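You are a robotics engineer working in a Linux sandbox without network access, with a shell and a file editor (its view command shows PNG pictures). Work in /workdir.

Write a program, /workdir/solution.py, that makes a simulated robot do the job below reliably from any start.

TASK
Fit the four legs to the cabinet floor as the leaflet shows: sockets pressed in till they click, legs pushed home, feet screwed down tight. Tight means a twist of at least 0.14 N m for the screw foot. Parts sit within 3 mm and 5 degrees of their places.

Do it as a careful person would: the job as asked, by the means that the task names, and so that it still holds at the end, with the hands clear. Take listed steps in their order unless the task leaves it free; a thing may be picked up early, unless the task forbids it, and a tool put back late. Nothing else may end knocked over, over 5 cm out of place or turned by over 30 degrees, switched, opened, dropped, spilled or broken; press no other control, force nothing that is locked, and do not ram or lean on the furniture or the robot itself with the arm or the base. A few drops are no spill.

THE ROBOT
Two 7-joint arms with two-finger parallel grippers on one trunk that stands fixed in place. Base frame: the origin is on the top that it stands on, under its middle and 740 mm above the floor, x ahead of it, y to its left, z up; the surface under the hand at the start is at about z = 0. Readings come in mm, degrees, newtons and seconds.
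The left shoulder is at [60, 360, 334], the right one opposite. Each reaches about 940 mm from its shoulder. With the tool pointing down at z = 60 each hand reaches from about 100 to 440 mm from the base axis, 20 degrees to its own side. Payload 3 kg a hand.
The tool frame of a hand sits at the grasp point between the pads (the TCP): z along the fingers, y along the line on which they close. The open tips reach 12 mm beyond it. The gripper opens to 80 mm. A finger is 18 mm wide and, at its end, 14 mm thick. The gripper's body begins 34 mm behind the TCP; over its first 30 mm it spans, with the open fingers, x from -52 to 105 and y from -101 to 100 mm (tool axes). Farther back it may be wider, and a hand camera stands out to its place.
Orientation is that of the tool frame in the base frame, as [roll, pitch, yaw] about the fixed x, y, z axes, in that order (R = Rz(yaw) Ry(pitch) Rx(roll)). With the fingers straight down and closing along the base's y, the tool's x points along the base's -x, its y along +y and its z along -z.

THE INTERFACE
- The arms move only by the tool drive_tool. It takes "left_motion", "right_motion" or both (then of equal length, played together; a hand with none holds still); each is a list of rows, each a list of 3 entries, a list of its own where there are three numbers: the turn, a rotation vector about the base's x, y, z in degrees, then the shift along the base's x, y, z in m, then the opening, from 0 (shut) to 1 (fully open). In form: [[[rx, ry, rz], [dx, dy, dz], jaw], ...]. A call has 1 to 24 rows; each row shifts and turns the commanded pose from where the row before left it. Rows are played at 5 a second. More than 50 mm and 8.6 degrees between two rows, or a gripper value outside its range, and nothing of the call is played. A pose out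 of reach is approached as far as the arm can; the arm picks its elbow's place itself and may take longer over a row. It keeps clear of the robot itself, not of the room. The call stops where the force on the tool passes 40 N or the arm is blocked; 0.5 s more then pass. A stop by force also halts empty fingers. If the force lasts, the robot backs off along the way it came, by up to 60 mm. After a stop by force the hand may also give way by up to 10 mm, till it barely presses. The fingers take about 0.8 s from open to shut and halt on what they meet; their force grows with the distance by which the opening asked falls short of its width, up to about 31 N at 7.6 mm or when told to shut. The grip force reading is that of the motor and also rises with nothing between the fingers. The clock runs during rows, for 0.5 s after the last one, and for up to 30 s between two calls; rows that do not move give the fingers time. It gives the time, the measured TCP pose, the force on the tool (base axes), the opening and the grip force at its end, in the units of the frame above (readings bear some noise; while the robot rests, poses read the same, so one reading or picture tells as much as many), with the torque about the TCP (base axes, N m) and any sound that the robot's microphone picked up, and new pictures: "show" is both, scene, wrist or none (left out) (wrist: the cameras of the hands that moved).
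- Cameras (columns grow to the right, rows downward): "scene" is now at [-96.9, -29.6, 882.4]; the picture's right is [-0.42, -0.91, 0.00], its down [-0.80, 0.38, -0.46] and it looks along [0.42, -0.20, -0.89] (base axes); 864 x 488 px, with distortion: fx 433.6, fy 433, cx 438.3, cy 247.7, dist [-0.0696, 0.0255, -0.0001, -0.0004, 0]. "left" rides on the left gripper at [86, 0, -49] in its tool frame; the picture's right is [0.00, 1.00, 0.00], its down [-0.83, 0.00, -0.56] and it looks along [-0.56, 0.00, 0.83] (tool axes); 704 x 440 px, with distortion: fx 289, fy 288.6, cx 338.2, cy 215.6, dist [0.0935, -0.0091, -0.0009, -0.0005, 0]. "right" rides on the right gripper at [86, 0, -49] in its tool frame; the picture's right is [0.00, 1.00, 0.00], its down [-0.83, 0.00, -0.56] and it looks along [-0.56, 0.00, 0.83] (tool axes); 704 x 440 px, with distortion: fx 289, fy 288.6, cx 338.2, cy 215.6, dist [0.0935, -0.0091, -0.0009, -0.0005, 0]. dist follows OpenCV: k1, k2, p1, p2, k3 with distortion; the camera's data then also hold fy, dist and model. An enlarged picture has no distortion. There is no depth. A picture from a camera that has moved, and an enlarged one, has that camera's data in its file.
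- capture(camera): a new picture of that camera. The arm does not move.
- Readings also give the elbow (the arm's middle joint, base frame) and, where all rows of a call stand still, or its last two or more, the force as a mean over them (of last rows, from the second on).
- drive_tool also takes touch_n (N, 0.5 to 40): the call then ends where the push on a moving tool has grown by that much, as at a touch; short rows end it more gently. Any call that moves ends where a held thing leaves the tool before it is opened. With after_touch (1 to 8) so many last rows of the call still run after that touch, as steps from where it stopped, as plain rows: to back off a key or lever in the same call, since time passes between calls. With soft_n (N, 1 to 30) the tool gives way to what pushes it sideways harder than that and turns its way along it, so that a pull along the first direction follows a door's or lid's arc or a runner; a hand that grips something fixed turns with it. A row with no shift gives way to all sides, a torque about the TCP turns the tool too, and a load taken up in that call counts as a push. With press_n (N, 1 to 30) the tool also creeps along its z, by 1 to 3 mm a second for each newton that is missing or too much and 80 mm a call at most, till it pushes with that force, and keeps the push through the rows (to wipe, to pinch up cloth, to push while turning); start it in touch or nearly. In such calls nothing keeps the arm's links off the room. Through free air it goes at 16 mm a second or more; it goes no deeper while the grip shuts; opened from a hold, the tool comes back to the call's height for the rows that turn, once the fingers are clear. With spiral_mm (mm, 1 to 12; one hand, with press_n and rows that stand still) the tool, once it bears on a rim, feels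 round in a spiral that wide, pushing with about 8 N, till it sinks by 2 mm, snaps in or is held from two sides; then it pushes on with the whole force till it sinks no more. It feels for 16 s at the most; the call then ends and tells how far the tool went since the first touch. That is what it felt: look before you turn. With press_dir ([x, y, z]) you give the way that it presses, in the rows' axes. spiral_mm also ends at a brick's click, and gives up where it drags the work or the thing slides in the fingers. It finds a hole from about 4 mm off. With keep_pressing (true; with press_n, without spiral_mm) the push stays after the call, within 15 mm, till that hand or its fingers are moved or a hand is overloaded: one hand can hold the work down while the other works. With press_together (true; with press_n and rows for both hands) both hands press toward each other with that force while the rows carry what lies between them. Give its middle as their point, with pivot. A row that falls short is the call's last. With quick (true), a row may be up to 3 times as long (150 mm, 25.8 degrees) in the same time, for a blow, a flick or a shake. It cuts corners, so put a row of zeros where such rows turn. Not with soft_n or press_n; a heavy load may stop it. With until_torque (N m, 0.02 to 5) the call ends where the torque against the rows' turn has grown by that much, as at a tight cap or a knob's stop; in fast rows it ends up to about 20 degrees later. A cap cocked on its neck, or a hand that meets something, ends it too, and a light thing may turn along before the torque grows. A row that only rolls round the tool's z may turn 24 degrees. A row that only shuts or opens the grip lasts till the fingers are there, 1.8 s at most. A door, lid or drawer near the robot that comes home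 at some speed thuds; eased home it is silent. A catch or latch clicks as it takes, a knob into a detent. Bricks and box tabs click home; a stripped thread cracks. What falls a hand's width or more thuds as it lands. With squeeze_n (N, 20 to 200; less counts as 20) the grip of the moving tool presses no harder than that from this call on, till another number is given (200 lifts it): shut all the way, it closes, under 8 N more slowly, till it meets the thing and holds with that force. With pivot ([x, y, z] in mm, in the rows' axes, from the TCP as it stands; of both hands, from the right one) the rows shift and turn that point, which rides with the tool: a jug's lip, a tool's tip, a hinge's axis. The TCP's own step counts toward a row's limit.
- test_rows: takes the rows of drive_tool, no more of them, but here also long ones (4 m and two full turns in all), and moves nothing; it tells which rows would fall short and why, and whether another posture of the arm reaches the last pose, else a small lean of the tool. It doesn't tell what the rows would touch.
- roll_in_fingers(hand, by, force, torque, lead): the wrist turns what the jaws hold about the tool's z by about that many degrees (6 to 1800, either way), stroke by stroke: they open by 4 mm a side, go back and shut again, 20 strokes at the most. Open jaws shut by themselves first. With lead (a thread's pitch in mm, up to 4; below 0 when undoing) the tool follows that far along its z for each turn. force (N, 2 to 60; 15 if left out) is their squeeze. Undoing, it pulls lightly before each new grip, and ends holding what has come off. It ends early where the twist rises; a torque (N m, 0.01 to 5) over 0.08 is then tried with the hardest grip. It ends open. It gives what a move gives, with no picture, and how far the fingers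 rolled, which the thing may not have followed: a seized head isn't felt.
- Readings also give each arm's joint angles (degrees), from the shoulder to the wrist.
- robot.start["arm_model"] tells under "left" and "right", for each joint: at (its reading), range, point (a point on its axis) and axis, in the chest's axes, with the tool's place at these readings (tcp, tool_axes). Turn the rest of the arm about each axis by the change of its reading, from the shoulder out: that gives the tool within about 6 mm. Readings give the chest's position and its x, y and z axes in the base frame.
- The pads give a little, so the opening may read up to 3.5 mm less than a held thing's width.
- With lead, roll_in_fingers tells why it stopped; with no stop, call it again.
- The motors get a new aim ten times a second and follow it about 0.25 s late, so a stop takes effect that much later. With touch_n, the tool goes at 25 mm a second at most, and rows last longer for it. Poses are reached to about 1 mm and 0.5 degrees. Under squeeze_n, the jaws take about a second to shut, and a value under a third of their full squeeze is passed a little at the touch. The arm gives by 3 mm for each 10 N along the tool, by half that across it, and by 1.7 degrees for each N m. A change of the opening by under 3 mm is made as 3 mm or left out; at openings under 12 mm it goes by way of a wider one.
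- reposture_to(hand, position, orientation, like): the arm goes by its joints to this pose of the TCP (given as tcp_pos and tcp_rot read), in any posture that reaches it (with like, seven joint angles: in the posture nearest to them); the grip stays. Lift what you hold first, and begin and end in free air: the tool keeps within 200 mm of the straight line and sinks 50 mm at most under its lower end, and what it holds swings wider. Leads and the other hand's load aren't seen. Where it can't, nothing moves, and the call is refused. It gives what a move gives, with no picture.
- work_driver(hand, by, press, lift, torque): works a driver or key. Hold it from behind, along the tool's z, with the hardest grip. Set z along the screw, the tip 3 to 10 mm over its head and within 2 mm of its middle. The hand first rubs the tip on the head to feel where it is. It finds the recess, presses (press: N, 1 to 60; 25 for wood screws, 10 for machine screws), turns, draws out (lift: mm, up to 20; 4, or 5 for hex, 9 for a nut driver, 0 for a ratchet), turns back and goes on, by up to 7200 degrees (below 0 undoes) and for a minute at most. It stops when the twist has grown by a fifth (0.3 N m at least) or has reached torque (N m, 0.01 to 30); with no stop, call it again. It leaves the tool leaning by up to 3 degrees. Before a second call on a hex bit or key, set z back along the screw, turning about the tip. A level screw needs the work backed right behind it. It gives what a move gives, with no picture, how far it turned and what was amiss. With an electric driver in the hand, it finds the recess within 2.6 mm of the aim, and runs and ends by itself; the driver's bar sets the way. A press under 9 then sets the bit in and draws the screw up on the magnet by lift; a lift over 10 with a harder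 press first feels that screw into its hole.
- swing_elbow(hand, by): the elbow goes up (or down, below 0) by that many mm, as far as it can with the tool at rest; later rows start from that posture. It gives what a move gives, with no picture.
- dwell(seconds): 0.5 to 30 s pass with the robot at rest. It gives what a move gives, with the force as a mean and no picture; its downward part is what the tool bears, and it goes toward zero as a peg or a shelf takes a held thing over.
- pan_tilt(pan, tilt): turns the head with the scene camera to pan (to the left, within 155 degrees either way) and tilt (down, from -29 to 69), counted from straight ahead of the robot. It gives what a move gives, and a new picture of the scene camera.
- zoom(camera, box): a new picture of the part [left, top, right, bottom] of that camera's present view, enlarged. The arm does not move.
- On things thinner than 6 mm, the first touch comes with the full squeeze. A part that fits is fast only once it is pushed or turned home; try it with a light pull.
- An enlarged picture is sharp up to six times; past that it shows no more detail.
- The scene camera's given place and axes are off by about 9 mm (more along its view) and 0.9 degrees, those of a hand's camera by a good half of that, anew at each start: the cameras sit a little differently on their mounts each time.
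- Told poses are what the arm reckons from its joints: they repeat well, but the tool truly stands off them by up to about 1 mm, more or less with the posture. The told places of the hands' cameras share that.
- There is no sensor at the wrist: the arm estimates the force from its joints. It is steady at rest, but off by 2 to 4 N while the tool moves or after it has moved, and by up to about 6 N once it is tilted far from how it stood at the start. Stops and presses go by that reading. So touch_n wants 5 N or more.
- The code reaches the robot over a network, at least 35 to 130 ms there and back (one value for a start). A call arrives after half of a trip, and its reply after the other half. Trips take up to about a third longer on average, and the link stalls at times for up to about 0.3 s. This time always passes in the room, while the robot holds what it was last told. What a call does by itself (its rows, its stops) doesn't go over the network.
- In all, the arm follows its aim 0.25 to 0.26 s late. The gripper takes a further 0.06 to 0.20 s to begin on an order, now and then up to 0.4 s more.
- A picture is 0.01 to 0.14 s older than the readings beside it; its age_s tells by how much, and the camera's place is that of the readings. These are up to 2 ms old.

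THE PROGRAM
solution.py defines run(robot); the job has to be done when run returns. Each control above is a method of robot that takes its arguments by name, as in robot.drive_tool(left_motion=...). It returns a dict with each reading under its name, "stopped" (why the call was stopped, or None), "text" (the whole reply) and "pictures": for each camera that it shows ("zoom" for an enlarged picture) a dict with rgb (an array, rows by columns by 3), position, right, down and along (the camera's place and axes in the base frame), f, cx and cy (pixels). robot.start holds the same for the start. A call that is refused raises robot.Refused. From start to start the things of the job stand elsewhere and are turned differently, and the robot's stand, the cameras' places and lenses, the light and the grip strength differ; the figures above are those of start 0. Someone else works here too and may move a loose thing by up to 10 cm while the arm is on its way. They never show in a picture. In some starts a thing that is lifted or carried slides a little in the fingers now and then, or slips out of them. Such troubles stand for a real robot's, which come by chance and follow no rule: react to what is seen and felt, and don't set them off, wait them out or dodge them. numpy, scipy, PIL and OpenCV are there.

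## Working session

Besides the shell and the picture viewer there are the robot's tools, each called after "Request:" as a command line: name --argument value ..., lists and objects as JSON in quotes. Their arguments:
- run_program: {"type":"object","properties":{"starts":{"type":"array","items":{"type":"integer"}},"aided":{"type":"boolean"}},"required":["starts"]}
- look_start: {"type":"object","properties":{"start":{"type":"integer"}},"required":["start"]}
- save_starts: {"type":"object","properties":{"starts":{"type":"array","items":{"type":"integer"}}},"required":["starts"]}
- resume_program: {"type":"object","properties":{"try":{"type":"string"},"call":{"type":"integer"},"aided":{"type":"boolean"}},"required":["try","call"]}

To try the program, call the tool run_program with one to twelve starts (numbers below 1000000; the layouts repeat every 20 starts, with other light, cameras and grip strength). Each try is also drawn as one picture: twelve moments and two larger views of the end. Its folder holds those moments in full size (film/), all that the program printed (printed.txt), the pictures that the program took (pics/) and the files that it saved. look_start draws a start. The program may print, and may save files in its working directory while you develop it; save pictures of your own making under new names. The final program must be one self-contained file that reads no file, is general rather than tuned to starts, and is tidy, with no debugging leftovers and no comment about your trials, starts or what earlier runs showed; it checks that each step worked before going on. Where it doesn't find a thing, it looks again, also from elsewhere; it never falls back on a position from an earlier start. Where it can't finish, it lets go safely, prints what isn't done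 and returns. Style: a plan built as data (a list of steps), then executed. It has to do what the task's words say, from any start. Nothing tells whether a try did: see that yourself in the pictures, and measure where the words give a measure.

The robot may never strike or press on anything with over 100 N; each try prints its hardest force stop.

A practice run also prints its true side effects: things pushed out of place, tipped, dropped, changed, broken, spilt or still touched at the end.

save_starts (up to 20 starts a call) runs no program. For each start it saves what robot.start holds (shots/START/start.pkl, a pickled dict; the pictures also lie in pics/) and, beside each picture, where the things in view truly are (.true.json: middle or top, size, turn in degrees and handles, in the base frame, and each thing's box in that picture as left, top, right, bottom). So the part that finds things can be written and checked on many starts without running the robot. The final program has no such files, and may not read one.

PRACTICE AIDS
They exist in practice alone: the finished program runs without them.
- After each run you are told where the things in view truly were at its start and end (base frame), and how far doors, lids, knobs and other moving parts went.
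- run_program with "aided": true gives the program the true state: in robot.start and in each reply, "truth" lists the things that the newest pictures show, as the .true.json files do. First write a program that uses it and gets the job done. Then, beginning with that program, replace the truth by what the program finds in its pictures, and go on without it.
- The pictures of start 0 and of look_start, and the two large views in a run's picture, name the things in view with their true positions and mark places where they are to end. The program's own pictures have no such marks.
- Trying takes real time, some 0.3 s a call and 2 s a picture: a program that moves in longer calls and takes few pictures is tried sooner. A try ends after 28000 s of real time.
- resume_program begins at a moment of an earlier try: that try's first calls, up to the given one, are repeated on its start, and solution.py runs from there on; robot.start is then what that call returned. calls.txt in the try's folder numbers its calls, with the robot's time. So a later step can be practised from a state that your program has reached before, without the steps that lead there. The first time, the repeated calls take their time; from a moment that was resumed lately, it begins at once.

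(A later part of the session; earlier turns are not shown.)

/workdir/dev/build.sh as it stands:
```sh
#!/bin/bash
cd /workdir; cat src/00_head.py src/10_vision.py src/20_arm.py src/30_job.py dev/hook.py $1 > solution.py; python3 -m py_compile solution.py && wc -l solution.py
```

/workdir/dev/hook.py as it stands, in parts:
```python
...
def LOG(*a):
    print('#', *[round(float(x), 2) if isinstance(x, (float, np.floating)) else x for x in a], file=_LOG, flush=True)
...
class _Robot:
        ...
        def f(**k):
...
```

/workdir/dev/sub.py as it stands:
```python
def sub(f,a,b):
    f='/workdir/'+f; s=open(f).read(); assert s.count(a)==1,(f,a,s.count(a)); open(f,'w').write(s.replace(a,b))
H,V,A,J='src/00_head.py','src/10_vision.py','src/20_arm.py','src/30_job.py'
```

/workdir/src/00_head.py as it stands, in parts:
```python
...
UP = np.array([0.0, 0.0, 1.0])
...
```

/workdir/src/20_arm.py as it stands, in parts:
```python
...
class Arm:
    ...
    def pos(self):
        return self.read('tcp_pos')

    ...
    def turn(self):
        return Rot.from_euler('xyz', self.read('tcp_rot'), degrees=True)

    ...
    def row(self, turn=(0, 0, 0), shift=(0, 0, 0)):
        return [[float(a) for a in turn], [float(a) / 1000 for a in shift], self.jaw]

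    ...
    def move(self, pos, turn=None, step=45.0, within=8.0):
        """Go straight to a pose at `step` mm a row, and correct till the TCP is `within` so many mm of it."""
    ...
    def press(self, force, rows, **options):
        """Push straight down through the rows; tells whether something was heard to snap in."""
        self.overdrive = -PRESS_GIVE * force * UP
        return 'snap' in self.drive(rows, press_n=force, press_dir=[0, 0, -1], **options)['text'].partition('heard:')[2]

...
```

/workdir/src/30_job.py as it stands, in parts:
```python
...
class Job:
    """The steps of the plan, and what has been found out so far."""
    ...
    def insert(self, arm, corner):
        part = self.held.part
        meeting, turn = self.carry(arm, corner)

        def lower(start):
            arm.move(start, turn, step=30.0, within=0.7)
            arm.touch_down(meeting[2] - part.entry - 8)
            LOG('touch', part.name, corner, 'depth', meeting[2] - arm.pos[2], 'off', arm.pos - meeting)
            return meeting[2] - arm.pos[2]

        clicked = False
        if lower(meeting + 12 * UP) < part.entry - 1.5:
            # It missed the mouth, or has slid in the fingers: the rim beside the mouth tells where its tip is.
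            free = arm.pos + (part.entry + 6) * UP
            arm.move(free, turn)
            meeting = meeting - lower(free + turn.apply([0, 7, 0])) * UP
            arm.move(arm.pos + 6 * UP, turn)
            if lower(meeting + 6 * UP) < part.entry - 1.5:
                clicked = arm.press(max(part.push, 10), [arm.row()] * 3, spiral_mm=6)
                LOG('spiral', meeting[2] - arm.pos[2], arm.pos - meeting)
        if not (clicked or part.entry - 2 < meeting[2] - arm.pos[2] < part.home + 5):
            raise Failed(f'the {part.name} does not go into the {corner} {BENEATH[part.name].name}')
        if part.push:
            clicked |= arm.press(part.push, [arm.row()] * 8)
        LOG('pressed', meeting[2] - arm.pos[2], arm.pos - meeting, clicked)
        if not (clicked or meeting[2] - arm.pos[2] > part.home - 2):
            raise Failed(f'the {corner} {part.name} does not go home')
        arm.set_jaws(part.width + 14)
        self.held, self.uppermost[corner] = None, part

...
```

Request:
run_program --starts '[15,16,17,18,19]' --aided true

```text
start 15: the program ran to its end; ended at 789 s after 491 calls; force stops 4, the hardest at 40 N; side effects: none; picture: runs/021_start15/film.png
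truly, at the start (base frame, mm): cabinet leg middle [476.0, 124.0, 62.0], turned -90.0 degrees; cabinet leg middle [476.0, 29.0, 62.0], turned -90.0 degrees; cabinet leg middle [476.0, -481.0, 62.0], turned -90.0 degrees; cabinet leg middle [476.0, -576.0, 62.0], turned -90.0 degrees; leg socket middle [266.0, 124.0, 44.0], turned -90.0 degrees; screw foot middle [371.0, 124.0, 35.0], turned -90.0 degrees; leg socket middle [266.0, 29.0, 44.0], turned -90.0 degrees; screw foot middle [371.0, 29.0, 35.0], turned -90.0 degrees; leg socket middle [266.0, -481.0, 44.0], turned -90.0 degrees; screw foot middle [371.0, -481.0, 35.0], turned -90.0 degrees; leg socket middle [266.0, -576.0, 44.0], turned -90.0 degrees; screw foot middle [371.0, -576.0, 35.0], turned -90.0 degrees; carton leaflet middle [676.0, -55.0, 133.0], turned 90.0 degrees; cabinet floor middle [371.0, -226.0, 22.0], turned -90.0 degrees; legs kit board middle [371.0, -226.0, 18.0], turned -90.0 degrees; legs leaflet middle [657.0, -551.0, 133.0], turned -90.0 degrees
truly, at the end (base frame, mm): cabinet leg middle [303.0, -97.0, 75.0], turned 0.0 degrees; cabinet leg middle [303.0, -357.0, 75.0], turned -5.0 degrees; cabinet leg middle [427.0, -603.0, 26.0], turned -177.0 degrees; cabinet leg middle [443.0, -357.0, 75.0], turned -61.0 degrees; leg socket middle [303.0, -97.0, 39.0], turned -105.0 degrees; screw foot middle [303.0, -97.0, 111.0], turned 9.0 degrees; leg socket middle [303.0, -357.0, 39.0], turned -104.0 degrees; screw foot middle [303.0, -357.0, 111.0], turned 2.0 degrees; leg socket middle [443.0, -97.0, 39.0], turned 36.0 degrees; screw foot middle [430.0, -651.0, 26.0], turned -177.0 degrees; leg socket middle [443.0, -357.0, 39.0], turned -44.0 degrees; screw foot middle [371.0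, -575.0, 35.0], turned -90.0 degrees
truly, parts that move: parts carton back top flap turns from 90 (shut) to 0 (open) degrees: 0 at the start, 0 to 0 on the way, 0 at the end
Trying to set on the far left foot: the foot does not go into the far left leg.
Trying to set on the far left foot: the far left leg is not seen.
Trying to set on the far left foot: the far left leg is not seen.
Not done: set on the far left foot.
Not done: screw down the far left foot.
Trying to set on the far right foot: the right arm was stopped: stopped in row 3 (right hand): the force on the tool passed its limit at 40 N (the readings are from after the stop); the commanded pose is now the measured one.
Trying to set on the far right foot: the right arm was stopped: stopped in row 3 (right hand): the force on the tool passed its limit at 40 N (the readings are from after the stop); the commanded pose is now the measured one.
Trying to set on the far right foot: the right arm was stopped: stopped in row 3 (right hand): the force on the tool passed its limit at 40 N (the readings are from after the stop); the commanded pose is now the measured one.
Not done: set on the far right foot.
Not done: screw down the far right foot.
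Not done: tighten the far left foot.
Trying to tighten the near right foot: the right arm was stopped: stopped in row 4 (right hand): the arm was blocked (hand on something outside); the commanded pose is now the measured one.
Not done: tighten the far right foot.
Not done: check the far left leg.
Not done: check the far right leg.

start 16: the program ran to its end; ended at 703 s after 455 calls; force stops 4, the hardest at 40 N; side effects: none; picture: runs/021_start16/film.png
truly, at the start (base frame, mm): cabinet leg middle [426.0, 124.0, 62.0], turned -90.0 degrees; cabinet leg middle [426.0, 29.0, 62.0], turned -90.0 degrees; cabinet leg middle [426.0, -481.0, 62.0], turned -90.0 degrees; cabinet leg middle [426.0, -576.0, 62.0], turned -90.0 degrees; leg socket middle [216.0, 124.0, 44.0], turned -90.0 degrees; screw foot middle [321.0, 124.0, 35.0], turned -90.0 degrees; leg socket middle [216.0, 29.0, 44.0], turned -90.0 degrees; screw foot middle [321.0, 29.0, 35.0], turned -90.0 degrees; screw foot middle [321.0, -481.0, 35.0], turned -90.0 degrees; screw foot middle [321.0, -576.0, 35.0], turned -90.0 degrees; carton leaflet middle [626.0, -55.0, 133.0], turned 90.0 degrees; legs leaflet middle [601.0, -562.0, 133.0], turned -87.0 degrees; cabinet floor middle [321.0, -226.0, 22.0], turned -90.0 degrees; legs kit board middle [321.0, -226.0, 18.0], turned -90.0 degrees; parts carton back top flap middle [836.0, 30.0, 12.0], turned to 0.0 degrees (shut 90.0, open 0.0); parts carton front top flap middle [836.0, -140.0, 2.0], turned to 0.0 degrees (shut 90.0, open 0.0)
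truly, at the end (base frame, mm): cabinet leg middle [250.0, -96.0, 75.0], turned 0.0 degrees; cabinet leg middle [251.0, -357.0, 75.0], turned 149.0 degrees; cabinet leg middle [325.0, -581.0, 89.0], turned -111.0 degrees; cabinet leg middle [391.0, -356.0, 75.0], turned -58.0 degrees; leg socket middle [250.0, -96.0, 39.0], turned -109.0 degrees; screw foot middle [250.0, -96.0, 111.0], turned 9.0 degrees; leg socket middle [251.0, -356.0, 39.0], turned -161.0 degrees; screw foot middle [251.0, -357.0, 112.0], turned -68.0 degrees; leg socket middle [390.0, -96.0, 39.0], turned 48.0 degrees; screw foot middle [325.0, -581.0, 137.0], turned -107.0 degrees; leg socket middle [391.0, -356.0, 39.0], turned -35.0 degrees; screw foot middle [322.0, -576.0, 35.0], turned -90.0 degrees; legs leaflet middle [601.0, -562.0, 133.0], turned -87.0 degrees
truly, parts that move: parts carton back top flap turns from 90 (shut) to 0 (open) degrees: 0 at the start, 0 to 0 on the way, 0 at the end; parts carton front top flap turns from 90 (shut) to 0 (open) degrees: 0 at the start, 0 to 0 on the way, 0 at the end
Trying to set on the far left foot: the foot does not go into the far left leg.
Trying to set on the far left foot: the far left leg is not seen.
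Trying to set on the far left foot: the far left leg is not seen.
Not done: set on the far left foot.
Not done: screw down the far left foot.
Trying to set on the far right foot: the right arm was stopped: stopped in row 3 (right hand): the force on the tool passed its limit at 40 N (the readings are from after the stop); the commanded pose is now the measured one.
Trying to set on the far right foot: the right arm was stopped: stopped in row 3 (right hand): the force on the tool passed its limit at 40 N (the readings are from after the stop); the commanded pose is now the measured one.
Trying to set on the far right foot: the right arm was stopped: stopped in row 3 (right hand): the force on the tool passed its limit at 40 N (the readings are from after the stop); the commanded pose is now the measured one.
Not done: set on the far right foot.
Not done: screw down the far right foot.
Not done: tighten the far left foot.
Trying to tighten the near right foot: the right arm was stopped: stopped in row 4 (right hand): the arm was blocked (hand on something outside); the commanded pose is now the measured one.
Trying to tighten the near right foot: the right arm was stopped: stopped in row 4 (right hand): the arm was blocked (hand on something outside); the commanded pose is now the measured one.
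Trying to tighten the near right foot: the right arm was stopped: stopped in row 4 (right hand): the arm was blocked (hand on something outside); the commanded pose is now the measured one.
Not done: tighten the near right foot.
Not done: tighten the far right foot.
Not done: check the near right leg.
Not done: check the far left leg.
Not done: check the far right leg.

start 17: the program ran to its end; ended at 823 s after 566 calls; force stops 4, the hardest at 40 N; side effects: none; picture: runs/021_start17/film.png
truly, at the start (base frame, mm): cabinet leg middle [426.0, 124.0, 62.0], turned -90.0 degrees; cabinet leg middle [426.0, 29.0, 62.0], turned -90.0 degrees; cabinet leg middle [426.0, -481.0, 62.0], turned -90.0 degrees; cabinet leg middle [426.0, -576.0, 62.0], turned -90.0 degrees; leg socket middle [216.0, 124.0, 44.0], turned -90.0 degrees; screw foot middle [321.0, 124.0, 35.0], turned -90.0 degrees; leg socket middle [216.0, 29.0, 44.0], turned -90.0 degrees; screw foot middle [321.0, 29.0, 35.0], turned -90.0 degrees; screw foot middle [321.0, -481.0, 35.0], turned -90.0 degrees; leg socket middle [216.0, -576.0, 44.0], turned -90.0 degrees; screw foot middle [321.0, -576.0, 35.0], turned -90.0 degrees; carton leaflet middle [626.0, -55.0, 133.0], turned 90.0 degrees; legs leaflet middle [585.0, -570.0, 133.0], turned -90.0 degrees; cabinet floor middle [321.0, -226.0, 22.0], turned -90.0 degrees; legs kit board middle [321.0, -226.0, 18.0], turned -90.0 degrees
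truly, at the end (base frame, mm): cabinet leg middle [251.0, -96.0, 75.0], turned -3.0 degrees; cabinet leg middle [252.0, -356.0, 75.0], turned 146.0 degrees; cabinet leg middle [340.0, -633.0, 43.0], turned 172.0 degrees; cabinet leg middle [392.0, -356.0, 75.0], turned -59.0 degrees; leg socket middle [251.0, -96.0, 39.0], turned -101.0 degrees; screw foot middle [251.0, -96.0, 111.0], turned 6.0 degrees; leg socket middle [252.0, -356.0, 39.0], turned -160.0 degrees; screw foot middle [252.0, -356.0, 111.0], turned 154.0 degrees; leg socket middle [391.0, -96.0, 39.0], turned 47.0 degrees; screw foot middle [348.0, -679.0, 26.0], turned 171.0 degrees; leg socket middle [392.0, -356.0, 39.0], turned -36.0 degrees; screw foot middle [321.0, -574.0, 35.0], turned -89.0 degrees; legs leaflet middle [585.0, -570.0, 133.0], turned -90.0 degrees
truly, parts that move: parts carton back top flap turns from 90 (shut) to 0 (open) degrees: 0 at the start, 0 to 0 on the way, 0 at the end
Trying to set on the far left foot: the foot does not go into the far left leg.
Trying to set on the far left foot: the far left leg is not seen.
Trying to set on the far left foot: the far left leg is not seen.
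Not done: set on the far left foot.
Not done: screw down the far left foot.
Trying to set on the far right foot: the right arm was stopped: stopped in row 3 (right hand): the force on the tool passed its limit at 40 N (the readings are from after the stop); the commanded pose is now the measured one.
Trying to set on the far right foot: the right arm was stopped: stopped in row 3 (right hand): the force on the tool passed its limit at 40 N (the readings are from after the stop); the commanded pose is now the measured one.
Trying to set on the far right foot: the right arm was stopped: stopped in row 3 (right hand): the force on the tool passed its limit at 40 N (the readings are from after the stop); the commanded pose is now the measured one.
Not done: set on the far right foot.
Not done: screw down the far right foot.
Not done: tighten the far left foot.
Trying to tighten the near right foot: the right arm was stopped: stopped in row 4 (right hand): the arm was blocked (hand on something outside); the commanded pose is now the measured one.
Not done: tighten the far right foot.
Not done: check the far left leg.
Not done: check the far right leg.

start 18: the program ran to its end; ended at 918 s after 571 calls; force stops 2, the hardest at 41 N; side effects: none; picture: runs/021_start18/film.png
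truly, at the start (base frame, mm): cabinet leg middle [426.0, 124.0, 62.0], turned -90.0 degrees; cabinet leg middle [426.0, 29.0, 62.0], turned -90.0 degrees; cabinet leg middle [426.0, -481.0, 62.0], turned -90.0 degrees; cabinet leg middle [426.0, -576.0, 62.0], turned -90.0 degrees; leg socket middle [216.0, 124.0, 44.0], turned -90.0 degrees; screw foot middle [321.0, 124.0, 35.0], turned -90.0 degrees; leg socket middle [216.0, 29.0, 44.0], turned -90.0 degrees; screw foot middle [321.0, 29.0, 35.0], turned -90.0 degrees; screw foot middle [321.0, -481.0, 35.0], turned -90.0 degrees; screw foot middle [321.0, -576.0, 35.0], turned -90.0 degrees; carton leaflet middle [626.0, -55.0, 133.0], turned 90.0 degrees; legs leaflet middle [585.0, -570.0, 133.0], turned -90.0 degrees; parts carton front top flap middle [836.0, -140.0, 2.0], turned to 0.0 degrees (shut 90.0, open 0.0); parts carton left top flap middle [840.0, -175.0, 9.0], turned to 0.0 degrees (shut 90.0, open 0.0); parts carton back top flap middle [836.0, 30.0, 12.0], turned to 0.0 degrees (shut 90.0, open 0.0); parts carton right top flap middle [840.0, 65.0, 5.0], turned to -0.0 degrees (shut 90.0, open 0.0)
truly, at the end (base frame, mm): cabinet leg middle [253.0, -97.0, 75.0], turned -22.0 degrees; cabinet leg middle [253.0, -357.0, 75.0], turned -58.0 degrees; cabinet leg middle [394.0, -97.0, 75.0], turned 89.0 degrees; cabinet leg middle [392.0, -297.0, 48.0], turned 41.0 degrees; leg socket middle [253.0, -97.0, 39.0], turned -106.0 degrees; screw foot middle [253.0, -97.0, 111.0], turned -13.0 degrees; leg socket middle [253.0, -357.0, 39.0], turned -161.0 degrees; screw foot middle [253.0, -357.0, 111.0], turned -56.0 degrees; leg socket middle [393.0, -97.0, 39.0], turned 45.0 degrees;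 screw foot middle [394.0, -97.0, 111.0], turned 95.0 degrees; leg socket middle [393.0, -357.0, 39.0], turned -35.0 degrees; screw foot middle [363.0, -258.0, 53.0], turned 42.0 degrees; legs leaflet middle [585.0, -570.0, 133.0], turned -90.0 degrees
truly, parts that move: parts carton front top flap turns from 90 (shut) to 0 (open) degrees: 0 at the start, 0 to 0 on the way, 0 at the end; parts carton left top flap turns from 90 (shut) to 0 (open) degrees: 0 at the start, 0 to 0 on the way, 0 at the end; parts carton back top flap turns from 90 (shut) to 0 (open) degrees: 0 at the start, 0 to 0 on the way, 0 at the end; parts carton right top flap turns from 90 (shut) to 0 (open) degrees: -0 at the start, -0 to -0 on the way, -0 at the end
Trying to set on the far right foot: the foot does not go into the far right leg.
Trying to set on the far right foot: the far right leg is not seen.
Trying to set on the far right foot: the far right leg is not seen.
Not done: set on the far right foot.
Not done: screw down the far right foot.
Trying to tighten the near left foot: the right arm was stopped: stopped in row 3 (right hand): the force on the tool passed its limit at 40 N (the readings are from after the stop); the commanded pose is now the measured one.
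Not done: tighten the far right foot.
Not done: check the far right leg.

start 19: the program ran to its end; ended at 746 s after 485 calls; force stops 4, the hardest at 40 N; side effects: none; picture: runs/021_start19/film.png
truly, at the start (base frame, mm): cabinet leg middle [426.0, 124.0, 62.0], turned -90.0 degrees; cabinet leg middle [426.0, 29.0, 62.0], turned -90.0 degrees; cabinet leg middle [426.0, -481.0, 62.0], turned -90.0 degrees; cabinet leg middle [426.0, -576.0, 62.0], turned -90.0 degrees; leg socket middle [216.0, 124.0, 44.0], turned -90.0 degrees; screw foot middle [321.0, 124.0, 35.0], turned -90.0 degrees; leg socket middle [216.0, 29.0, 44.0], turned -90.0 degrees; screw foot middle [321.0, 29.0, 35.0], turned -90.0 degrees; screw foot middle [321.0, -481.0, 35.0], turned -90.0 degrees; leg socket middle [216.0, -576.0, 44.0], turned -90.0 degrees; screw foot middle [321.0, -576.0, 35.0], turned -90.0 degrees; carton leaflet middle [626.0, -55.0, 133.0], turned 90.0 degrees; legs leaflet middle [585.0, -570.0, 133.0], turned -90.0 degrees; parts carton front top flap middle [836.0, -140.0, 2.0], turned to 0.0 degrees (shut 90.0, open 0.0); cabinet floor middle [321.0, -226.0, 22.0], turned -90.0 degrees; parts carton left top flap middle [840.0, -175.0, 9.0], turned to 0.0 degrees (shut 90.0, open 0.0)
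truly, at the end (base frame, mm): cabinet leg middle [250.0, -96.0, 75.0], turned -13.0 degrees; cabinet leg middle [250.0, -357.0, 75.0], turned 118.0 degrees; cabinet leg middle [191.0, -732.0, 17.0], turned 33.0 degrees; cabinet leg middle [390.0, -356.0, 75.0], turned -59.0 degrees; leg socket middle [250.0, -96.0, 39.0], turned -102.0 degrees; screw foot middle [250.0, -96.0, 111.0], turned -5.0 degrees; leg socket middle [250.0, -356.0, 39.0], turned -160.0 degrees; screw foot middle [250.0, -357.0, 111.0], turned 126.0 degrees; leg socket middle [390.0, -96.0, 39.0], turned 53.0 degrees; screw foot middle [220.0, -771.0, 22.0], turned 34.0 degrees; leg socket middle [390.0, -356.0, 39.0], turned -35.0 degrees; screw foot middle [321.0, -576.0, 35.0], turned -89.0 degrees; legs leaflet middle [585.0, -570.0, 133.0], turned -90.0 degrees
truly, parts that move: parts carton front top flap turns from 90 (shut) to 0 (open) degrees: 0 at the start, 0 to 0 on the way, 0 at the end; parts carton left top flap turns from 90 (shut) to 0 (open) degrees: 0 at the start, 0 to 0 on the way, 0 at the end; parts carton back top flap turns from 90 (shut) to 0 (open) degrees: 0 at the start, 0 to 0 on the way, 0 at the end
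Trying to set on the far left foot: the foot does not go into the far left leg.
Trying to set on the far left foot: the far left leg is not seen.
Trying to set on the far left foot: the far left leg is not seen.
Not done: set on the far left foot.
Not done: screw down the far left foot.
Trying to set on the far right foot: the right arm was stopped: stopped in row 3 (right hand): the force on the tool passed its limit at 40 N (the readings are from after the stop); the commanded pose is now the measured one.
Trying to set on the far right foot: the right arm was stopped: stopped in row 3 (right hand): the force on the tool passed its limit at 40 N (the readings are from after the stop); the commanded pose is now the measured one.
Trying to set on the far right foot: the right arm was stopped: stopped in row 3 (right hand): the force on the tool passed its limit at 40 N (the readings are from after the stop); the commanded pose is now the measured one.
Not done: set on the far right foot.
Not done: screw down the far right foot.
Not done: tighten the far left foot.
Trying to tighten the near right foot: the right arm was stopped: stopped in row 4 (right hand): the arm was blocked (hand on something outside); the commanded pose is now the measured one.
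Not done: tighten the far right foot.
Not done: check the far left leg.
Not done: check the far right leg.
```

```bash
cd /workdir; for s in 15 16 17 18 19; do echo == $s; grep -E "^# (FAKE|touch|spiral|pressed|FAILED)" runs/021_start$s/log.txt | awk '/FAKE/{p=($3!=0||$4!=0)} p' | cut -c1-110 | grep -v "was stopped" | head -32 | tr '\n' ';' | sed 's/# //g; s/FAKE/\nFAKE/g; s/touch [a-z]* [a-z]* [a-z]* depth/T/g; s/ off / /g'; echo; done; grep -A22 "FAKE 7 0" runs/021_start17/log.txt | cut -c1-210
```

```text
== 15

FAKE 6 0;T -3.6 [-0.  -0.1  3.6];T -6.0 [0.4 7.4 6. ];T 2.7 [ 0.1 -0.7 -2.7];pressed 11.6 [  0.5  -0.6 -11.6] True;
FAKE 4 3;T -4.0 [ 0.1 -0.1  4. ];T -3.9 [6.3 3.4 3.9];T 0.0 [0.1 0.4 0. ];spiral 11.0 [ -1.3   2.3 -11. ];pressed 11.4 [ -1.1   1.9 -11.4] True;
FAKE 9 0;T 11.0 [  0.2  -0.4 -11. ];T -9.1 [7.5 1.6 9.1];T 20.1 [  0.2  -0.6 -20.1];pressed 20.7 [  0.8  -3.1 -20.7] False;
FAKE 14 3;T -12.2 [ 0.1 -0.1 12.2];T -14.1 [-3.9  5.  14.1];T 2.0 [-0.8 -0.3 -2. ];spiral 20.0 [ -1.7  -1.1 -20. ];pressed 20.3 [ -1.2  -0.6 -20.3] False;
FAKE 7 0;T -4.6 [-0.3  0.5  4.6];T -5.9 [-3.2  5.6  5.9];T -0.5 [0.  0.3 0.5];spiral 1.0 [-1.1 -4.9 -1. ];FAILED the foot does not go into the far left leg;FAILED the far left leg is not seen;FAILED the far left leg is not seen;
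== 16

FAKE 6 0;T -3.0 [ 0.2 -0.2  3. ];T -6.1 [0.5 6.7 6.1];T 0.7 [-0.1  0.3 -0.7];spiral 10.7 [ -0.1   0.4 -10.7];pressed 10.8 [  0.1   0.4 -10.8] True;
FAKE 4 3;T -4.72 [1.  0.  4.7];T -4.72 [7.9 2.3 4.7];T 0.0 [ 0.7 -0.3  0. ];spiral 11.4 [ -0.5   2.7 -11.4];pressed 11.7 [ -0.4   2.3 -11.7] True;
FAKE 9 0;T 10.5 [ -0.3  -0.5 -10.5];T -9.3 [ 4.9 -5.7  9.3];T 20.1 [ -0.3  -0.4 -20.1];pressed 20.3 [ -0.1  -1.2 -20.3] False;
FAKE 14 3;T -14.8 [ 0.8  0.3 14.8];T -34.6 [-3.8  5.8 34.6];T 19.9 [  0.4  -0.  -19.9];pressed 20.2 [  0.9   1.  -20.2] False;
FAKE 7 0;T -1.8 [0.2 0.8 1.8];T -2.9 [-3.1  5.9  2.9];T -0.8 [-0.1  1.3  0.8];spiral 0.8 [-1.4  4.1 -0.8];FAILED the foot does not go into the far left leg;FAILED the far left leg is not seen;FAILED the far left leg is not seen;
== 17

FAKE 6 0;T -3.7 [-0.2 -0.4  3.7];T -5.7 [0.  6.5 5.7];T 2.5 [-0.3 -0.2 -2.5];pressed 11.4 [  0.   -0.1 -11.4] True;
FAKE 4 3;T -4.42 [ 0.4 -0.3  4.4];T -4.52 [6.8 1.8 4.5];T 0.2 [ 0.  -0.3 -0.2];spiral 11.0 [ -1.6   3.  -11. ];pressed 11.3 [ -1.5   2.6 -11.3] True;
FAKE 9 0;T 11.0 [ -0.3  -0.6 -11. ];T -8.9 [ 4.7 -5.7  8.9];T 19.9 [ -0.6  -0.6 -19.9];pressed 20.5 [ -0.2  -1.9 -20.5] False;
FAKE 14 3;T -11.2 [-0.4 -0.7 11.2];T -14.0 [-4.3  5.  14. ];T 2.7 [-0.5 -0.2 -2.7];spiral 20.2 [ -0.9  -0.6 -20.2];pressed 20.5 [ -0.2  -0.  -20.5] False;
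FAKE 7 0;T -2.1 [-0.4 -0.2  2.1];T -4.0 [-4.1  5.3  4. ];T 0.1 [ 0.3 -0.5 -0.1];spiral 2.2 [-3.9  5.1 -2.2];FAILED the foot does not go into the far left leg;FAILED the far left leg is not seen;FAILED the far left leg is not seen;
== 18

FAKE 6 0;T -1.6 [ 0.1 -0.3  1.6];T -5.5 [-0.   6.1  5.5];T 2.0 [ 0.3 -0.1 -2. ];pressed 11.9 [  0.6   0.4 -11.9] True;
FAKE 4 3;T -4.82 [-0.1  0.6  4.8];T -4.72 [6.5 3.3 4.7];T 0.1 [ 0.5 -0.5 -0.1];spiral 11.5 [ -0.4   2.  -11.5];pressed 11.6 [ -0.3   1.7 -11.6] True;
FAKE 9 0;T -4.9 [-0.6 -0.7  4.9];T -9.0 [ 5.2 -5.2  9. ];T 19.9 [ -1.1  -0.2 -19.9];pressed 20.3 [ -0.9  -1.4 -20.3] False;
FAKE 14 3;T -12.3 [-0.4  0.6 12.3];T -14.1 [-4.5  6.7 14.1];T 2.6 [-0.5 -0.2 -2.6];spiral 19.8 [ -1.6   0.  -19.8];pressed 20.2 [ -1.1   0.5 -20.2] False;
FAKE 7 0;T -2.3 [0.2 0.2 2.3];T -11.1 [-3.6  5.2 11.1];T 7.8 [ 0.6  1.1 -7.8];pressed 7.8 [ 0.6  1.1 -7.8] False;
FAKE 4 -2.5;T 0.8 [ 0.6 -0.5 -0.8];T -0.6 [1.1 6.  0.6];T -1.0 [ 0.6 -0.1  1. ];spiral 0.6 [-4.9  2.3 -0.6];
== 19

FAKE 6 0;T -3.5 [ 0.1 -0.1  3.5];T -5.8 [0.1 6.6 5.8];T 2.6 [-0.  -0.3 -2.6];pressed 11.3 [  0.2  -0.1 -11.3] True;
FAKE 4 3;T -4.22 [ 0.8 -0.7  4.2];T -4.12 [7.3 2.2 4.1];T 0.1 [ 0.  -0.3 -0.1];spiral 10.9 [ -0.8   3.5 -10.9];pressed 11.1 [ -0.7   3.3 -11.1] True;
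FAKE 9 0;T 10.7 [  0.5  -0.3 -10.7];T -8.8 [ 4.9 -5.9  8.8];T 19.6 [  0.1  -0.3 -19.6];pressed 20.1 [  0.2  -1.6 -20.1] False;
FAKE 14 3;T -11.6 [ 0.1 -0.4 11.6];T -14.2 [-4.   6.1 14.2];T 3.1 [-0.5  0.  -3.1];spiral 20.3 [ -0.7  -0.9 -20.3];pressed 20.9 [ -0.3  -0.2 -20.9] False;
FAKE 7 0;T -2.0 [ 0.3 -0.1  2. ];T -4.0 [-3.5  5.2  4. ];T -0.4 [-0.2  0.7  0.4];spiral 1.5 [-4.6  2.4 -1.5];FAILED the foot does not go into the far left leg;FAILED the far left leg is not seen;FAILED the far left leg is not seen;
# FAKE 7 0
229 test_rows every row is in reach
230 drive R 10  t 314.6 [396.7, -90.2, 186.8] [-179.9, -5.8, -141.4] F [-2.2, -1.5, -0.7] Tz -0.03 w 44.3 q [-16  -6  55 146   7  44  -5]
231 capture right foot [397.0, -91.0, 170.0] y-27.0 t1; leg [391.0, -95.0, 75.0] y-33.0 t0; socket [391.0, -95.0, 39.0] y46.0 t0;
# sight leg [390.3 -95.2 112.5] [390.4 -94.8 112.5] 0.9
# HELD foot expected centre [396.6 -90.3 177.4]
232 drive R 3  t 315.9 [391.1, -94.5, 149.7] [179.7, -6.0, -141.3] F [-1.3, -0.6, 0.7] Tz -0.03 w 44.3 q [-17   2  55 148  -2  38   1]
233 drive R 2  t 316.9 [390.2, -95.1, 149.8] [-179.8, -5.9, -141.4] F [-1.3, -0.3, 0.6] Tz -0.02 w 44.3 q [-16   1  55 148  -2  37   2]
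234 drive R 9 {'touch_n': 6} t 318.6 [390.0, -95.0, 140.0] [-179.8, -5.9, -141.4] F [-2.0, -0.6, 3.8] Tz -0.02 w 44.3 q [-16   4  54 148  -6  36   4] stopped in row 5 (right hand): the force on the tool changed
# touch foot far left depth -2.1 off [-0.4 -0.2  2.1]
235 drive R 2  t 319.6 [389.9, -95.2, 151.1] [-179.8, -5.9, -141.4] F [-2.2, -0.4, -2.0] Tz 0.0 w 44.3 q [-16   1  55 148  -1  38   1]
236 drive R 2  t 320.6 [386.5, -91.9, 151.4] [-178.9, -6.1, -141.2] F [3.4, -7.7, -1.1] Tz -0.09 w 44.3 q [-16   1  55 148  -2  38   3]
237 drive R 2  t 321.6 [386.1, -90.4, 151.9] [-179.6, -6.2, -141.4] F [2.7, -8.8, 0.4] Tz -0.13 w 44.3 q [-16   1  55 148  -2  38   2]
238 drive R 2  t 322.6 [386.0, -88.7, 151.9] [179.9, -6.0, -141.6] F [2.7, -9.5, 2.4] Tz -0.14 w 44.3 q [-16   1  55 148  -1  38   2]
239 drive R 9 {'touch_n': 6} t 324.3 [386.3, -89.5, 141.9] [-179.9, -5.9, -141.7] F [-1.1, -0.2, 2.4] Tz -0.07 w 44.6 q [-15   3  54 148  -5  36   5] stopped in row 5 (right hand): the force on the tool changed
# touch foot far left depth -4.0 off [-4.1  5.3  4. ]
240 drive R 2  t 325.3 [386.5, -89.7, 147.3] [179.8, -5.9, -141.1] F [-0.8, 0.1, -1.8] Tz -0.08 w 44.6 q [-15   2  55 148  -2  37   2]
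241 drive R 2  t 326.3 [389.4, -92.9, 148.0] [179.2, -6.2, -141.3] F [-4.8, 5.1, 0.3] Tz -0.05 w 44.3 q [-16   2  54 148  -1  38   1]
242 drive R 2  t 327.3 [390.0, -94.3, 147.5] [179.9, -6.0, -141.3] F [-4.9, 6.0, 0.6] Tz -0.08 w 44.3 q [-16   2  54 148  -2  37   2]
243 drive R 2  t 328.3 [390.6, -94.6, 147.7] [179.8, -6.2, -141.3] F [-5.7, 5.8, -0.2] Tz -0.04 w 44.3 q [-16   2  54 148  -2  38   2]
244 drive R 7 {'touch_n': 6} t 329.8 [390.7, -95.3, 141.8] [-180.0, -5.7, -141.2] F [-2.7, 2.6, 0.3] Tz -0.02 w 44.3 q [-16   3  54 148  -4  36   3] stopped in row 4 (right hand): the force on the tool changed 
# touch foot far left depth 0.1 off [ 0.3 -0.5 -0.1]
245 drive R 3 {'press_n': 10, 'spiral_mm': 6} t 347.0 [386.5, -89.7, 139.7] [-177.5, -6.2, -142.1] F [3.0, -9.9, 7.5] Tz -0.07 w 44.3 q [-13   4  52 147  -9  37   9] the right tool went since the first touch: [
```

```bash
cd /workdir; grep -B9 -A1 "FAILED.*blocked" runs/021_start16/log.txt | cut -c1-230 | head -24; echo; grep -B14 -A1 "FAILED.*40 N" runs/021_start18/log.txt | cut -c1-230 | tail -18; grep -c "40 N" runs/021_start18/log.txt; grep "40 N" runs/021_start18/log.txt | cut -c1-250
```

```text
432 drive L 1  t 655.8 [250.7, -94.3, 87.7] [179.4, -83.8, -104.3] F [-1.6, -3.9, -0.8] Tz -0.38 w 47.8 q [ 45  29   3 144 122  79   5]
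433 drive L 4  t 657.1 [264.6, -41.6, 94.4] [179.4, -83.8, -104.3] F [-0.1, -2.2, -0.9] Tz -0.35 w 47.8 q [ 40  26   0 149 115  82   4]
434 repos R 0  t 661.2 [280.1, -640.3, 380.2] [-180.0, -0.2, 135.0] F [0.7, 1.2, 0.8] Tz 0.26 w 61.2 q [ 22 -69 -51 141 -46  96  38]
435 drive L 5  t 663.0 [265.3, -41.5, 206.3] [179.5, -83.8, -104.3] F [-0.2, -4.0, -2.4] Tz -0.63 w 47.8 q [ 40   3   1 157 114  75  18]
436 repos L 0  t 666.4 [349.5, 380.0, 359.5] [-180.0, 0.0, -179.9] F [-0.6, -2.1, -0.9] Tz -0.02 w 47.8 q [ -4 -50   0 157   0  73  -4]
# STEP tighten the far left foot
# STEP tighten the near right foot
437 repos R 0  t 669.2 [262.2, -420.1, 238.6] [178.8, -84.1, 101.2] F [-1.2, -3.7, -2.8] Tz 0.18 w 61.2 q [ -9   1 -41 152  32 108  13]
438 drive R 6  t 671.3 [257.8, -414.6, 189.0] [177.1, -84.3, 102.8] F [-1.0, -4.1, -2.9] Tz 0.06 w 48.3 q [ -9  12 -39 152  34 104   4] the right wrist leant on something, up to 51 N hardest press of base, trunk or arm so far: 35 
# FAILED the right arm was stopped: stopped in row 4 (right hand): the arm was blocked (hand on something outside); the commanded pose is now the measured one
439 drive R 1  t 672.2 [257.8, -414.6, 189.0] [177.0, -84.3, 102.9] F [-1.0, -4.0, -2.9] Tz 0.06 w 64.3 q [ -9  12 -39 152  34 104   4] hardest press of base, trunk or arm so far: 35 N
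440 drive R 2  t 673.2 [257.4, -414.0, 206.1] [177.1, -84.3, 102.8] F [0.1, -3.1, -3.2] Tz 0.16 w 64.3 q [ -8   8 -40 152  33 105   7] hardest press of base, trunk or arm so far: 35 N
441 repos R 0  t 676.1 [279.7, -640.1, 380.6] [179.9, -0.2, 135.0] F [1.6, -0.1, -0.7] Tz 0.02 w 64.3 q [ 22 -69 -51 141 -46  96  38] hardest press of base, trunk or arm so far: 35 N
442 repos R 0  t 678.9 [261.7, -419.7, 238.2] [179.9, -84.1, 100.1] F [-1.0, -5.0, -2.7] Tz 0.08 w 64.3 q [ -8   1 -42 152  32 108  13] hardest press of base, trunk or arm so far: 35 N
443 drive R 6  t 681.0 [258.8, -414.9, 188.2] [175.7, -84.2, 104.2] F [-0.4, -4.4, -2.8] Tz 0.21 w 48.3 q [ -9  12 -38 151  35 104   4] the right wrist leant on something, up to 47 N hardest press of base, trunk or arm so far: 35 
# FAILED the right arm was stopped: stopped in row 4 (right hand): the arm was blocked (hand on something outside); the commanded pose is now the measured one
444 drive R 1  t 682.1 [258.8, -414.9, 188.3] [175.6, -84.2, 104.2] F [-0.4, -4.4, -2.8] Tz 0.2 w 64.3 q [ -9  12 -38 151  35 104   4] hardest press of base, trunk or arm so far: 35 N
445 drive R 2  t 683.1 [258.9, -415.0, 206.3] [175.6, -84.2, 104.2] F [-1.5, -3.4, -2.5] Tz 0.07 w 64.3 q [ -9   8 -39 152  33 105   7] hardest press of base, trunk or arm so far: 35 N
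446 repos R 0  t 686.0 [279.9, -639.7, 380.0] [179.9, 0.1, 135.2] F [-0.4, 0.3, 1.5] Tz 0.18 w 64.3 q [ 22 -69 -51 142 -47  95  38] hardest press of base, trunk or arm so far: 35 N
447 repos R 0  t 688.8 [262.3, -420.4, 238.3] [-179.9, -83.8, 100.0] F [-0.6, -3.8, -2.6] Tz 0.25 w 64.3 q [ -9   1 -41 152  32 108  13] hardest press of base, trunk or arm so far: 35 N
448 drive R 6  t 690.9 [257.6, -413.9, 187.9] [177.9, -84.3, 102.2] F [-0.9, -4.0, -3.0] Tz 0.27 w 48.3 q [ -9  12 -38 152  34 104   4] the right wrist leant on something, up to 50 N hardest press of base, trunk or arm so far: 35 
# FAILED the right arm was stopped: stopped in row 4 (right hand): the arm was blocked (hand on something outside); the commanded pose is now the measured one
449 drive R 1  t 692.1 [257.7, -413.9, 187.9] [177.9, -84.3, 102.3] F [-0.9, -4.1, -3.0] Tz 0.27 w 64.3 q [ -9  12 -38 152  34 104   4] hardest press of base, trunk or arm so far: 35 N

# height foot near right [0.7 0.  0.9] 0.82
# STEP tighten the near left foot
422 repos L 0  t 716.0 [349.7, 380.1, 359.8] [-179.9, -0.1, 179.8] F [-0.2, 0.4, 1.4] Tz 0.19 w 58.6 q [ -4 -50   0 157   0  73  -4]
423 repos L 0  t 719.4 [270.5, -34.0, 238.1] [-179.7, -83.9, -105.1] F [1.5, -1.4, 2.2] Tz -0.28 w 58.6 q [ 38  -4   3 159 111  74  23]
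424 drive L 6  t 721.2 [267.9, -42.9, 103.9] [-178.2, -84.0, -106.8] F [1.8, -1.7, 3.2] Tz -0.3 w 47.6 q [ 42  25  -1 150 115  82   5]
425 capture left leg [253.0, -97.0, 75.0] y1.0 t0; socket [253.0, -97.0, 39.0] y-106.0 t0; foot [253.0, -97.0, 111.0] y28.0 t0;
# sight foot [253.9 -96.5 127.5] [253.9 -96.3 127.5] 0.79
426 drive L 3  t 722.6 [262.2, -67.4, 88.7] [178.0, -84.0, -103.2] F [1.1, 0.1, 2.1] Tz -0.29 w 47.6 q [ 43  29   1 146 118  81   5]
427 drive L 4  t 724.0 [253.8, -95.4, 88.6] [177.9, -84.0, -103.1] F [0.6, -0.4, 1.5] Tz -0.21 w 47.6 q [ 44  30   3 144 121  79   5]
428 drive L 1  t 725.7 [253.9, -95.4, 88.6] [178.1, -84.0, -103.3] F [0.6, -0.5, 1.7] Tz -0.19 w 26.8 q [ 44  30   3 144 121  79   5]
429 repos R 0  t 729.9 [271.2, -126.0, 221.2] [179.9, 20.0, -60.1] F [2.5, -2.1, -0.9] Tz 0.07 w 44.6 q [  30  -34   13  169   38   47 -106]
430 capture right foot [271.0, -125.0, 217.0] y73.0 t20; leg [262.0, -111.0, 172.0] y64.0 t20; foot [254.0, -97.0, 111.0] y28.0 t0;
# sight foot [253.9 -96.5 127.5] [253.5 -96.5 127.5] 0.61
431 drive R 3  t 731.0 [267.5, -117.9, 199.4] [180.0, 19.9, -60.2] F [2.6, -1.9, 6.4] Tz 0.09 w 60.6 q [  32  -30   14  170   41   42 -108] stopped in row 3 (right hand): the force on the tool passed its limit at 40 N (the reading
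# FAILED the right arm was stopped: stopped in row 3 (right hand): the force on the tool passed its limit at 40 N (the readings are from after the stop); the commanded pose is now the measured one
432 drive R 1  t 732.5 [267.8, -118.1, 199.8] [179.9, 19.9, -60.2] F [1.5, -0.6, 1.2] Tz 0.05 w 76.6 q [  32  -30   14  170   41   42 -108]
2
431 drive R 3  t 731.0 [267.5, -117.9, 199.4] [180.0, 19.9, -60.2] F [2.6, -1.9, 6.4] Tz 0.09 w 60.6 q [  32  -30   14  170   41   42 -108] stopped in row 3 (right hand): the force on the tool passed its limit at 40 N (the readings are from after the
# FAILED the right arm was stopped: stopped in row 3 (right hand): the force on the tool passed its limit at 40 N (the readings are from after the stop); the commanded pose is now the measured one
```

```bash
cd /workdir; grep -A24 "FAKE 14 3" runs/021_start16/log.txt | cut -c1-190; echo; grep -A10 "FAKE 9 0" runs/021_start18/log.txt | cut -c1-190; python3 - <<'E'
import glob,json
fs=sorted(glob.glob('runs/021_start17/pics/*right.png')); print(len(fs)); print([f[-13:] for f in fs])
E
```

```text
# FAKE 14 3
195 test_rows every row is in reach
196 drive R 10  t 265.3 [390.5, -96.3, 187.9] [179.8, -0.1, -141.5] F [1.8, -1.9, 1.3] Tz 0.13 w 26.2 q [-10 -10  50 151  14  37 -10]
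197 capture right leg [390.0, -95.0, 141.0] y-37.0 t1; socket [392.0, -96.0, 39.0] y46.0 t0;
# sight socket [391.1 -96.4  57.2] [391.4 -97.   57.2] 0.8
# HELD leg expected centre [388.3 -98.  178.4]
198 drive R 4  t 266.8 [394.5, -94.7, 120.4] [-179.7, 0.2, -141.5] F [0.2, -2.0, 14.9] Tz 0.19 w 26.2 q [-13   7  49 151 -12  25   9]
199 drive R 2  t 267.7 [395.2, -94.3, 120.0] [179.9, 0.1, -141.4] F [-0.5, -2.4, 26.1] Tz 0.2 w 26.2 q [-13   7  49 151 -12  25   9]
200 drive R 2  t 268.7 [394.5, -95.0, 118.6] [179.9, 0.3, -141.4] F [-0.2, -1.6, 31.7] Tz 0.15 w 26.2 q [-13   7  49 151 -13  24   9]
201 drive R 15 {'touch_n': 6} t 269.6 [394.4, -95.0, 119.0] [179.9, 0.1, -141.4] F [-0.1, -2.1, 5.3] Tz 0.13 w 26.2 q [-13   7  49 151 -12  25   9] stopped in row 1 (right hand): the force o
# touch leg far left depth -14.8 off [ 0.8  0.3 14.8]
202 drive R 2  t 270.6 [394.4, -95.2, 144.0] [179.9, 0.3, -141.4] F [1.5, -0.8, -1.7] Tz 0.07 w 26.2 q [-15   0  53 152   0  28   0]
203 drive R 2  t 271.5 [389.7, -89.4, 144.9] [-179.8, -0.2, -141.4] F [2.1, 0.1, -1.3] Tz 0.15 w 26.2 q [-14   0  54 151  -1  29   1]
204 drive R 23 {'touch_n': 6} t 272.9 [389.8, -89.5, 138.8] [-179.8, -0.2, -141.4] F [1.4, -0.4, -0.5] Tz 0.17 w 26.2 q [-14   2  53 151  -4  28   3] stopped in row 4 (right hand): the force
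# touch leg far left depth -34.6 off [-3.8  5.8 34.6]
205 drive R 2  t 273.8 [389.9, -88.4, 144.8] [179.9, 0.3, -141.4] F [1.2, -1.0, -0.9] Tz 0.06 w 26.2 q [-14   0  53 152   0  28   1]
206 drive R 2  t 274.8 [393.7, -96.0, 144.3] [-179.9, -0.2, -142.0] F [2.5, -0.2, -0.8] Tz 0.09 w 26.2 q [-14   0  53 152   0  29   0]
207 drive R 2  t 275.8 [393.7, -95.0, 145.6] [-179.9, -0.2, -141.4] F [2.0, -0.9, -0.8] Tz 0.06 w 26.2 q [-14   0  53 151   0  29   0]
208 drive R 2  t 276.7 [393.6, -95.4, 144.5] [179.8, 0.2, -141.4] F [1.4, -1.9, -0.8] Tz -0.01 w 26.2 q [-14   0  53 152   1  28  -1]
209 drive R 12 {'touch_n': 6} t 279.5 [394.0, -95.3, 118.9] [179.8, 0.2, -141.4] F [0.7, -1.1, 1.6] Tz 0.11 w 26.2 q [-13   7  49 152 -12  24   8] stopped in row 11 (right hand): the force o
# touch leg far left depth 19.9 off [  0.4  -0.  -19.9]
210 drive R 8 {'press_n': 25} t 281.6 [394.5, -94.3, 118.6] [180.0, 0.2, -141.4] F [-2.7, -4.2, 22.9] Tz 0.06 w 26.2 q [-13   7  49 151 -13  24   9]
# pressed 20.2 [  0.9   1.  -20.2] False
211 drive R 1  t 283.2 [394.6, -94.3, 117.7] [179.9, 0.1, -141.4] F [0.9, -1.2, 0.5] Tz 0.02 w 42.2 q [-13   7  49 151 -13  24   9]
212 drive R 3  t 284.3 [393.3, -96.1, 160.1] [179.9, 0.1, -141.4] F [2.3, -0.3, 1.4] Tz 0.25 w 42.2 q [-14  -4  53 152   7  31  -5]

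# FAKE 9 0
165 test_rows left hand would fall short: row 2 (row 2: the arm would meet the robot's body; short by 18.0 mm and 
166 test_rows every row is in reach
167 drive L 13  t 225.2 [252.6, -355.4, 188.3] [179.8, -0.1, 45.1] F [0.8, -0.6, 0.1] Tz -0.05 w 27.0 q [ 55  47  28  75 -23  64 -49]
168 capture left socket [252.0, -356.0, 39.0] y-160.0 t0; leg [254.0, -355.0, 165.0] y178.0 t0;
# sight socket [ 252.4 -355.8   57.5] [ 252.5 -356.1   57.5] 1.0
# HELD leg expected centre [ 252.8 -355.3  174.6]
169 drive L 4  t 226.7 [252.5, -356.3, 121.3] [-179.8, 0.1, 45.1] F [-0.7, 1.0, -1.4] Tz 0.0 w 27.0 q [ 56  52  27  75 -25  58 -48]
170 drive L 14 {'touch_n': 6} t 228.3 [251.9, -356.8, 113.6] [-179.6, 0.2, 45.1] F [-0.9, -0.8, -0.5] Tz -0.05 w 27.0 q [ 56  53  27  75 -25  58 -48] stopped in row 5 (left hand): the force 
# touch leg near right depth -4.9 off [-0.6 -0.7  4.9]
171 drive L 2  t 229.3 [253.0, -356.8, 140.3] [179.8, -0.1, 44.7] F [0.1, 0.5, -1.6] Tz -0.21 w 27.0 q [ 56  51  27  75 -24  59 -48]
30
['000_right.png', '031_right.png', '034_right.png', '036_right.png', '039_right.png', '041_right.png', '044_right.png', '047_right.png', '051_right.png', '061_right.png', '071_right.png', '076_right.png', '085_right.png', '102_right.png', '214_right.png', '222_right.png', '237_right.png', '241_right.png', '248_right.png', '256_right.png', '259_right.png', '268_right.png', '287_right.png', '291_right.png', '303_right.png', '306_right.png', '314_right.png', '318_right.png', '442_right.png', '482_right.png']
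```

```bash
cd /workdir; PYTHONPATH=dev python3 - <<'E'
from sub import *
sub(J,"""        clicked = False
        if lower(meeting + 12 * UP) < part.entry - 1.5:
            # It missed the mouth, or has slid in the fingers: the rim beside the mouth tells where its tip is.
            free = arm.pos + (part.entry + 6) * UP
            arm.move(free, turn)
            meeting = meeting - lower(free + turn.apply([0, 7, 0])) * UP
            arm.move(arm.pos + 6 * UP, turn)
            if lower(meeting + 6 * UP) < part.entry - 1.5:
                clicked = arm.press(max(part.push, 10), [arm.row()] * 3, spiral_mm=6)
                LOG('spiral', meeting[2] - arm.pos[2], arm.pos - meeting)
""","""        # The part may have slid in the fingers: a touch on the rim beside the mouth tells where its tip is.
        meeting = meeting - lower(meeting + turn.apply([0, 8, 0]) + part.grip * UP) * UP
        arm.move(arm.pos + 6 * UP, turn)
        clicked = False
        if lower(meeting + 6 * UP) < part.entry - 1.5:
            clicked = arm.press(max(part.push, 10), [arm.row()] * 3, spiral_mm=6)
            LOG('spiral', meeting[2] - arm.pos[2], arm.pos - meeting)
""")
E
cat > /tmp/x.py <<'E'


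# dev: grip too high without knowing it, as after a slide
_pick = Job.pick; _n = [0]
def pick(self, arm, part):
    _n[0] += 1
    d = {9: 6, 10: 3}.get(_n[0], 0); side = {11: 3.5, 10: -2.5, 12: 2}.get(_n[0], 0)
    _pick(self, arm, part)
    LOG('FAKE', d, side)
    self.held = self.held._replace(top=self.held.top + d * self.held.axis + [side, 0, 0])
Job.pick = pick
E
dev/build.sh /tmp/x.py
```

```text
846 solution.py
```

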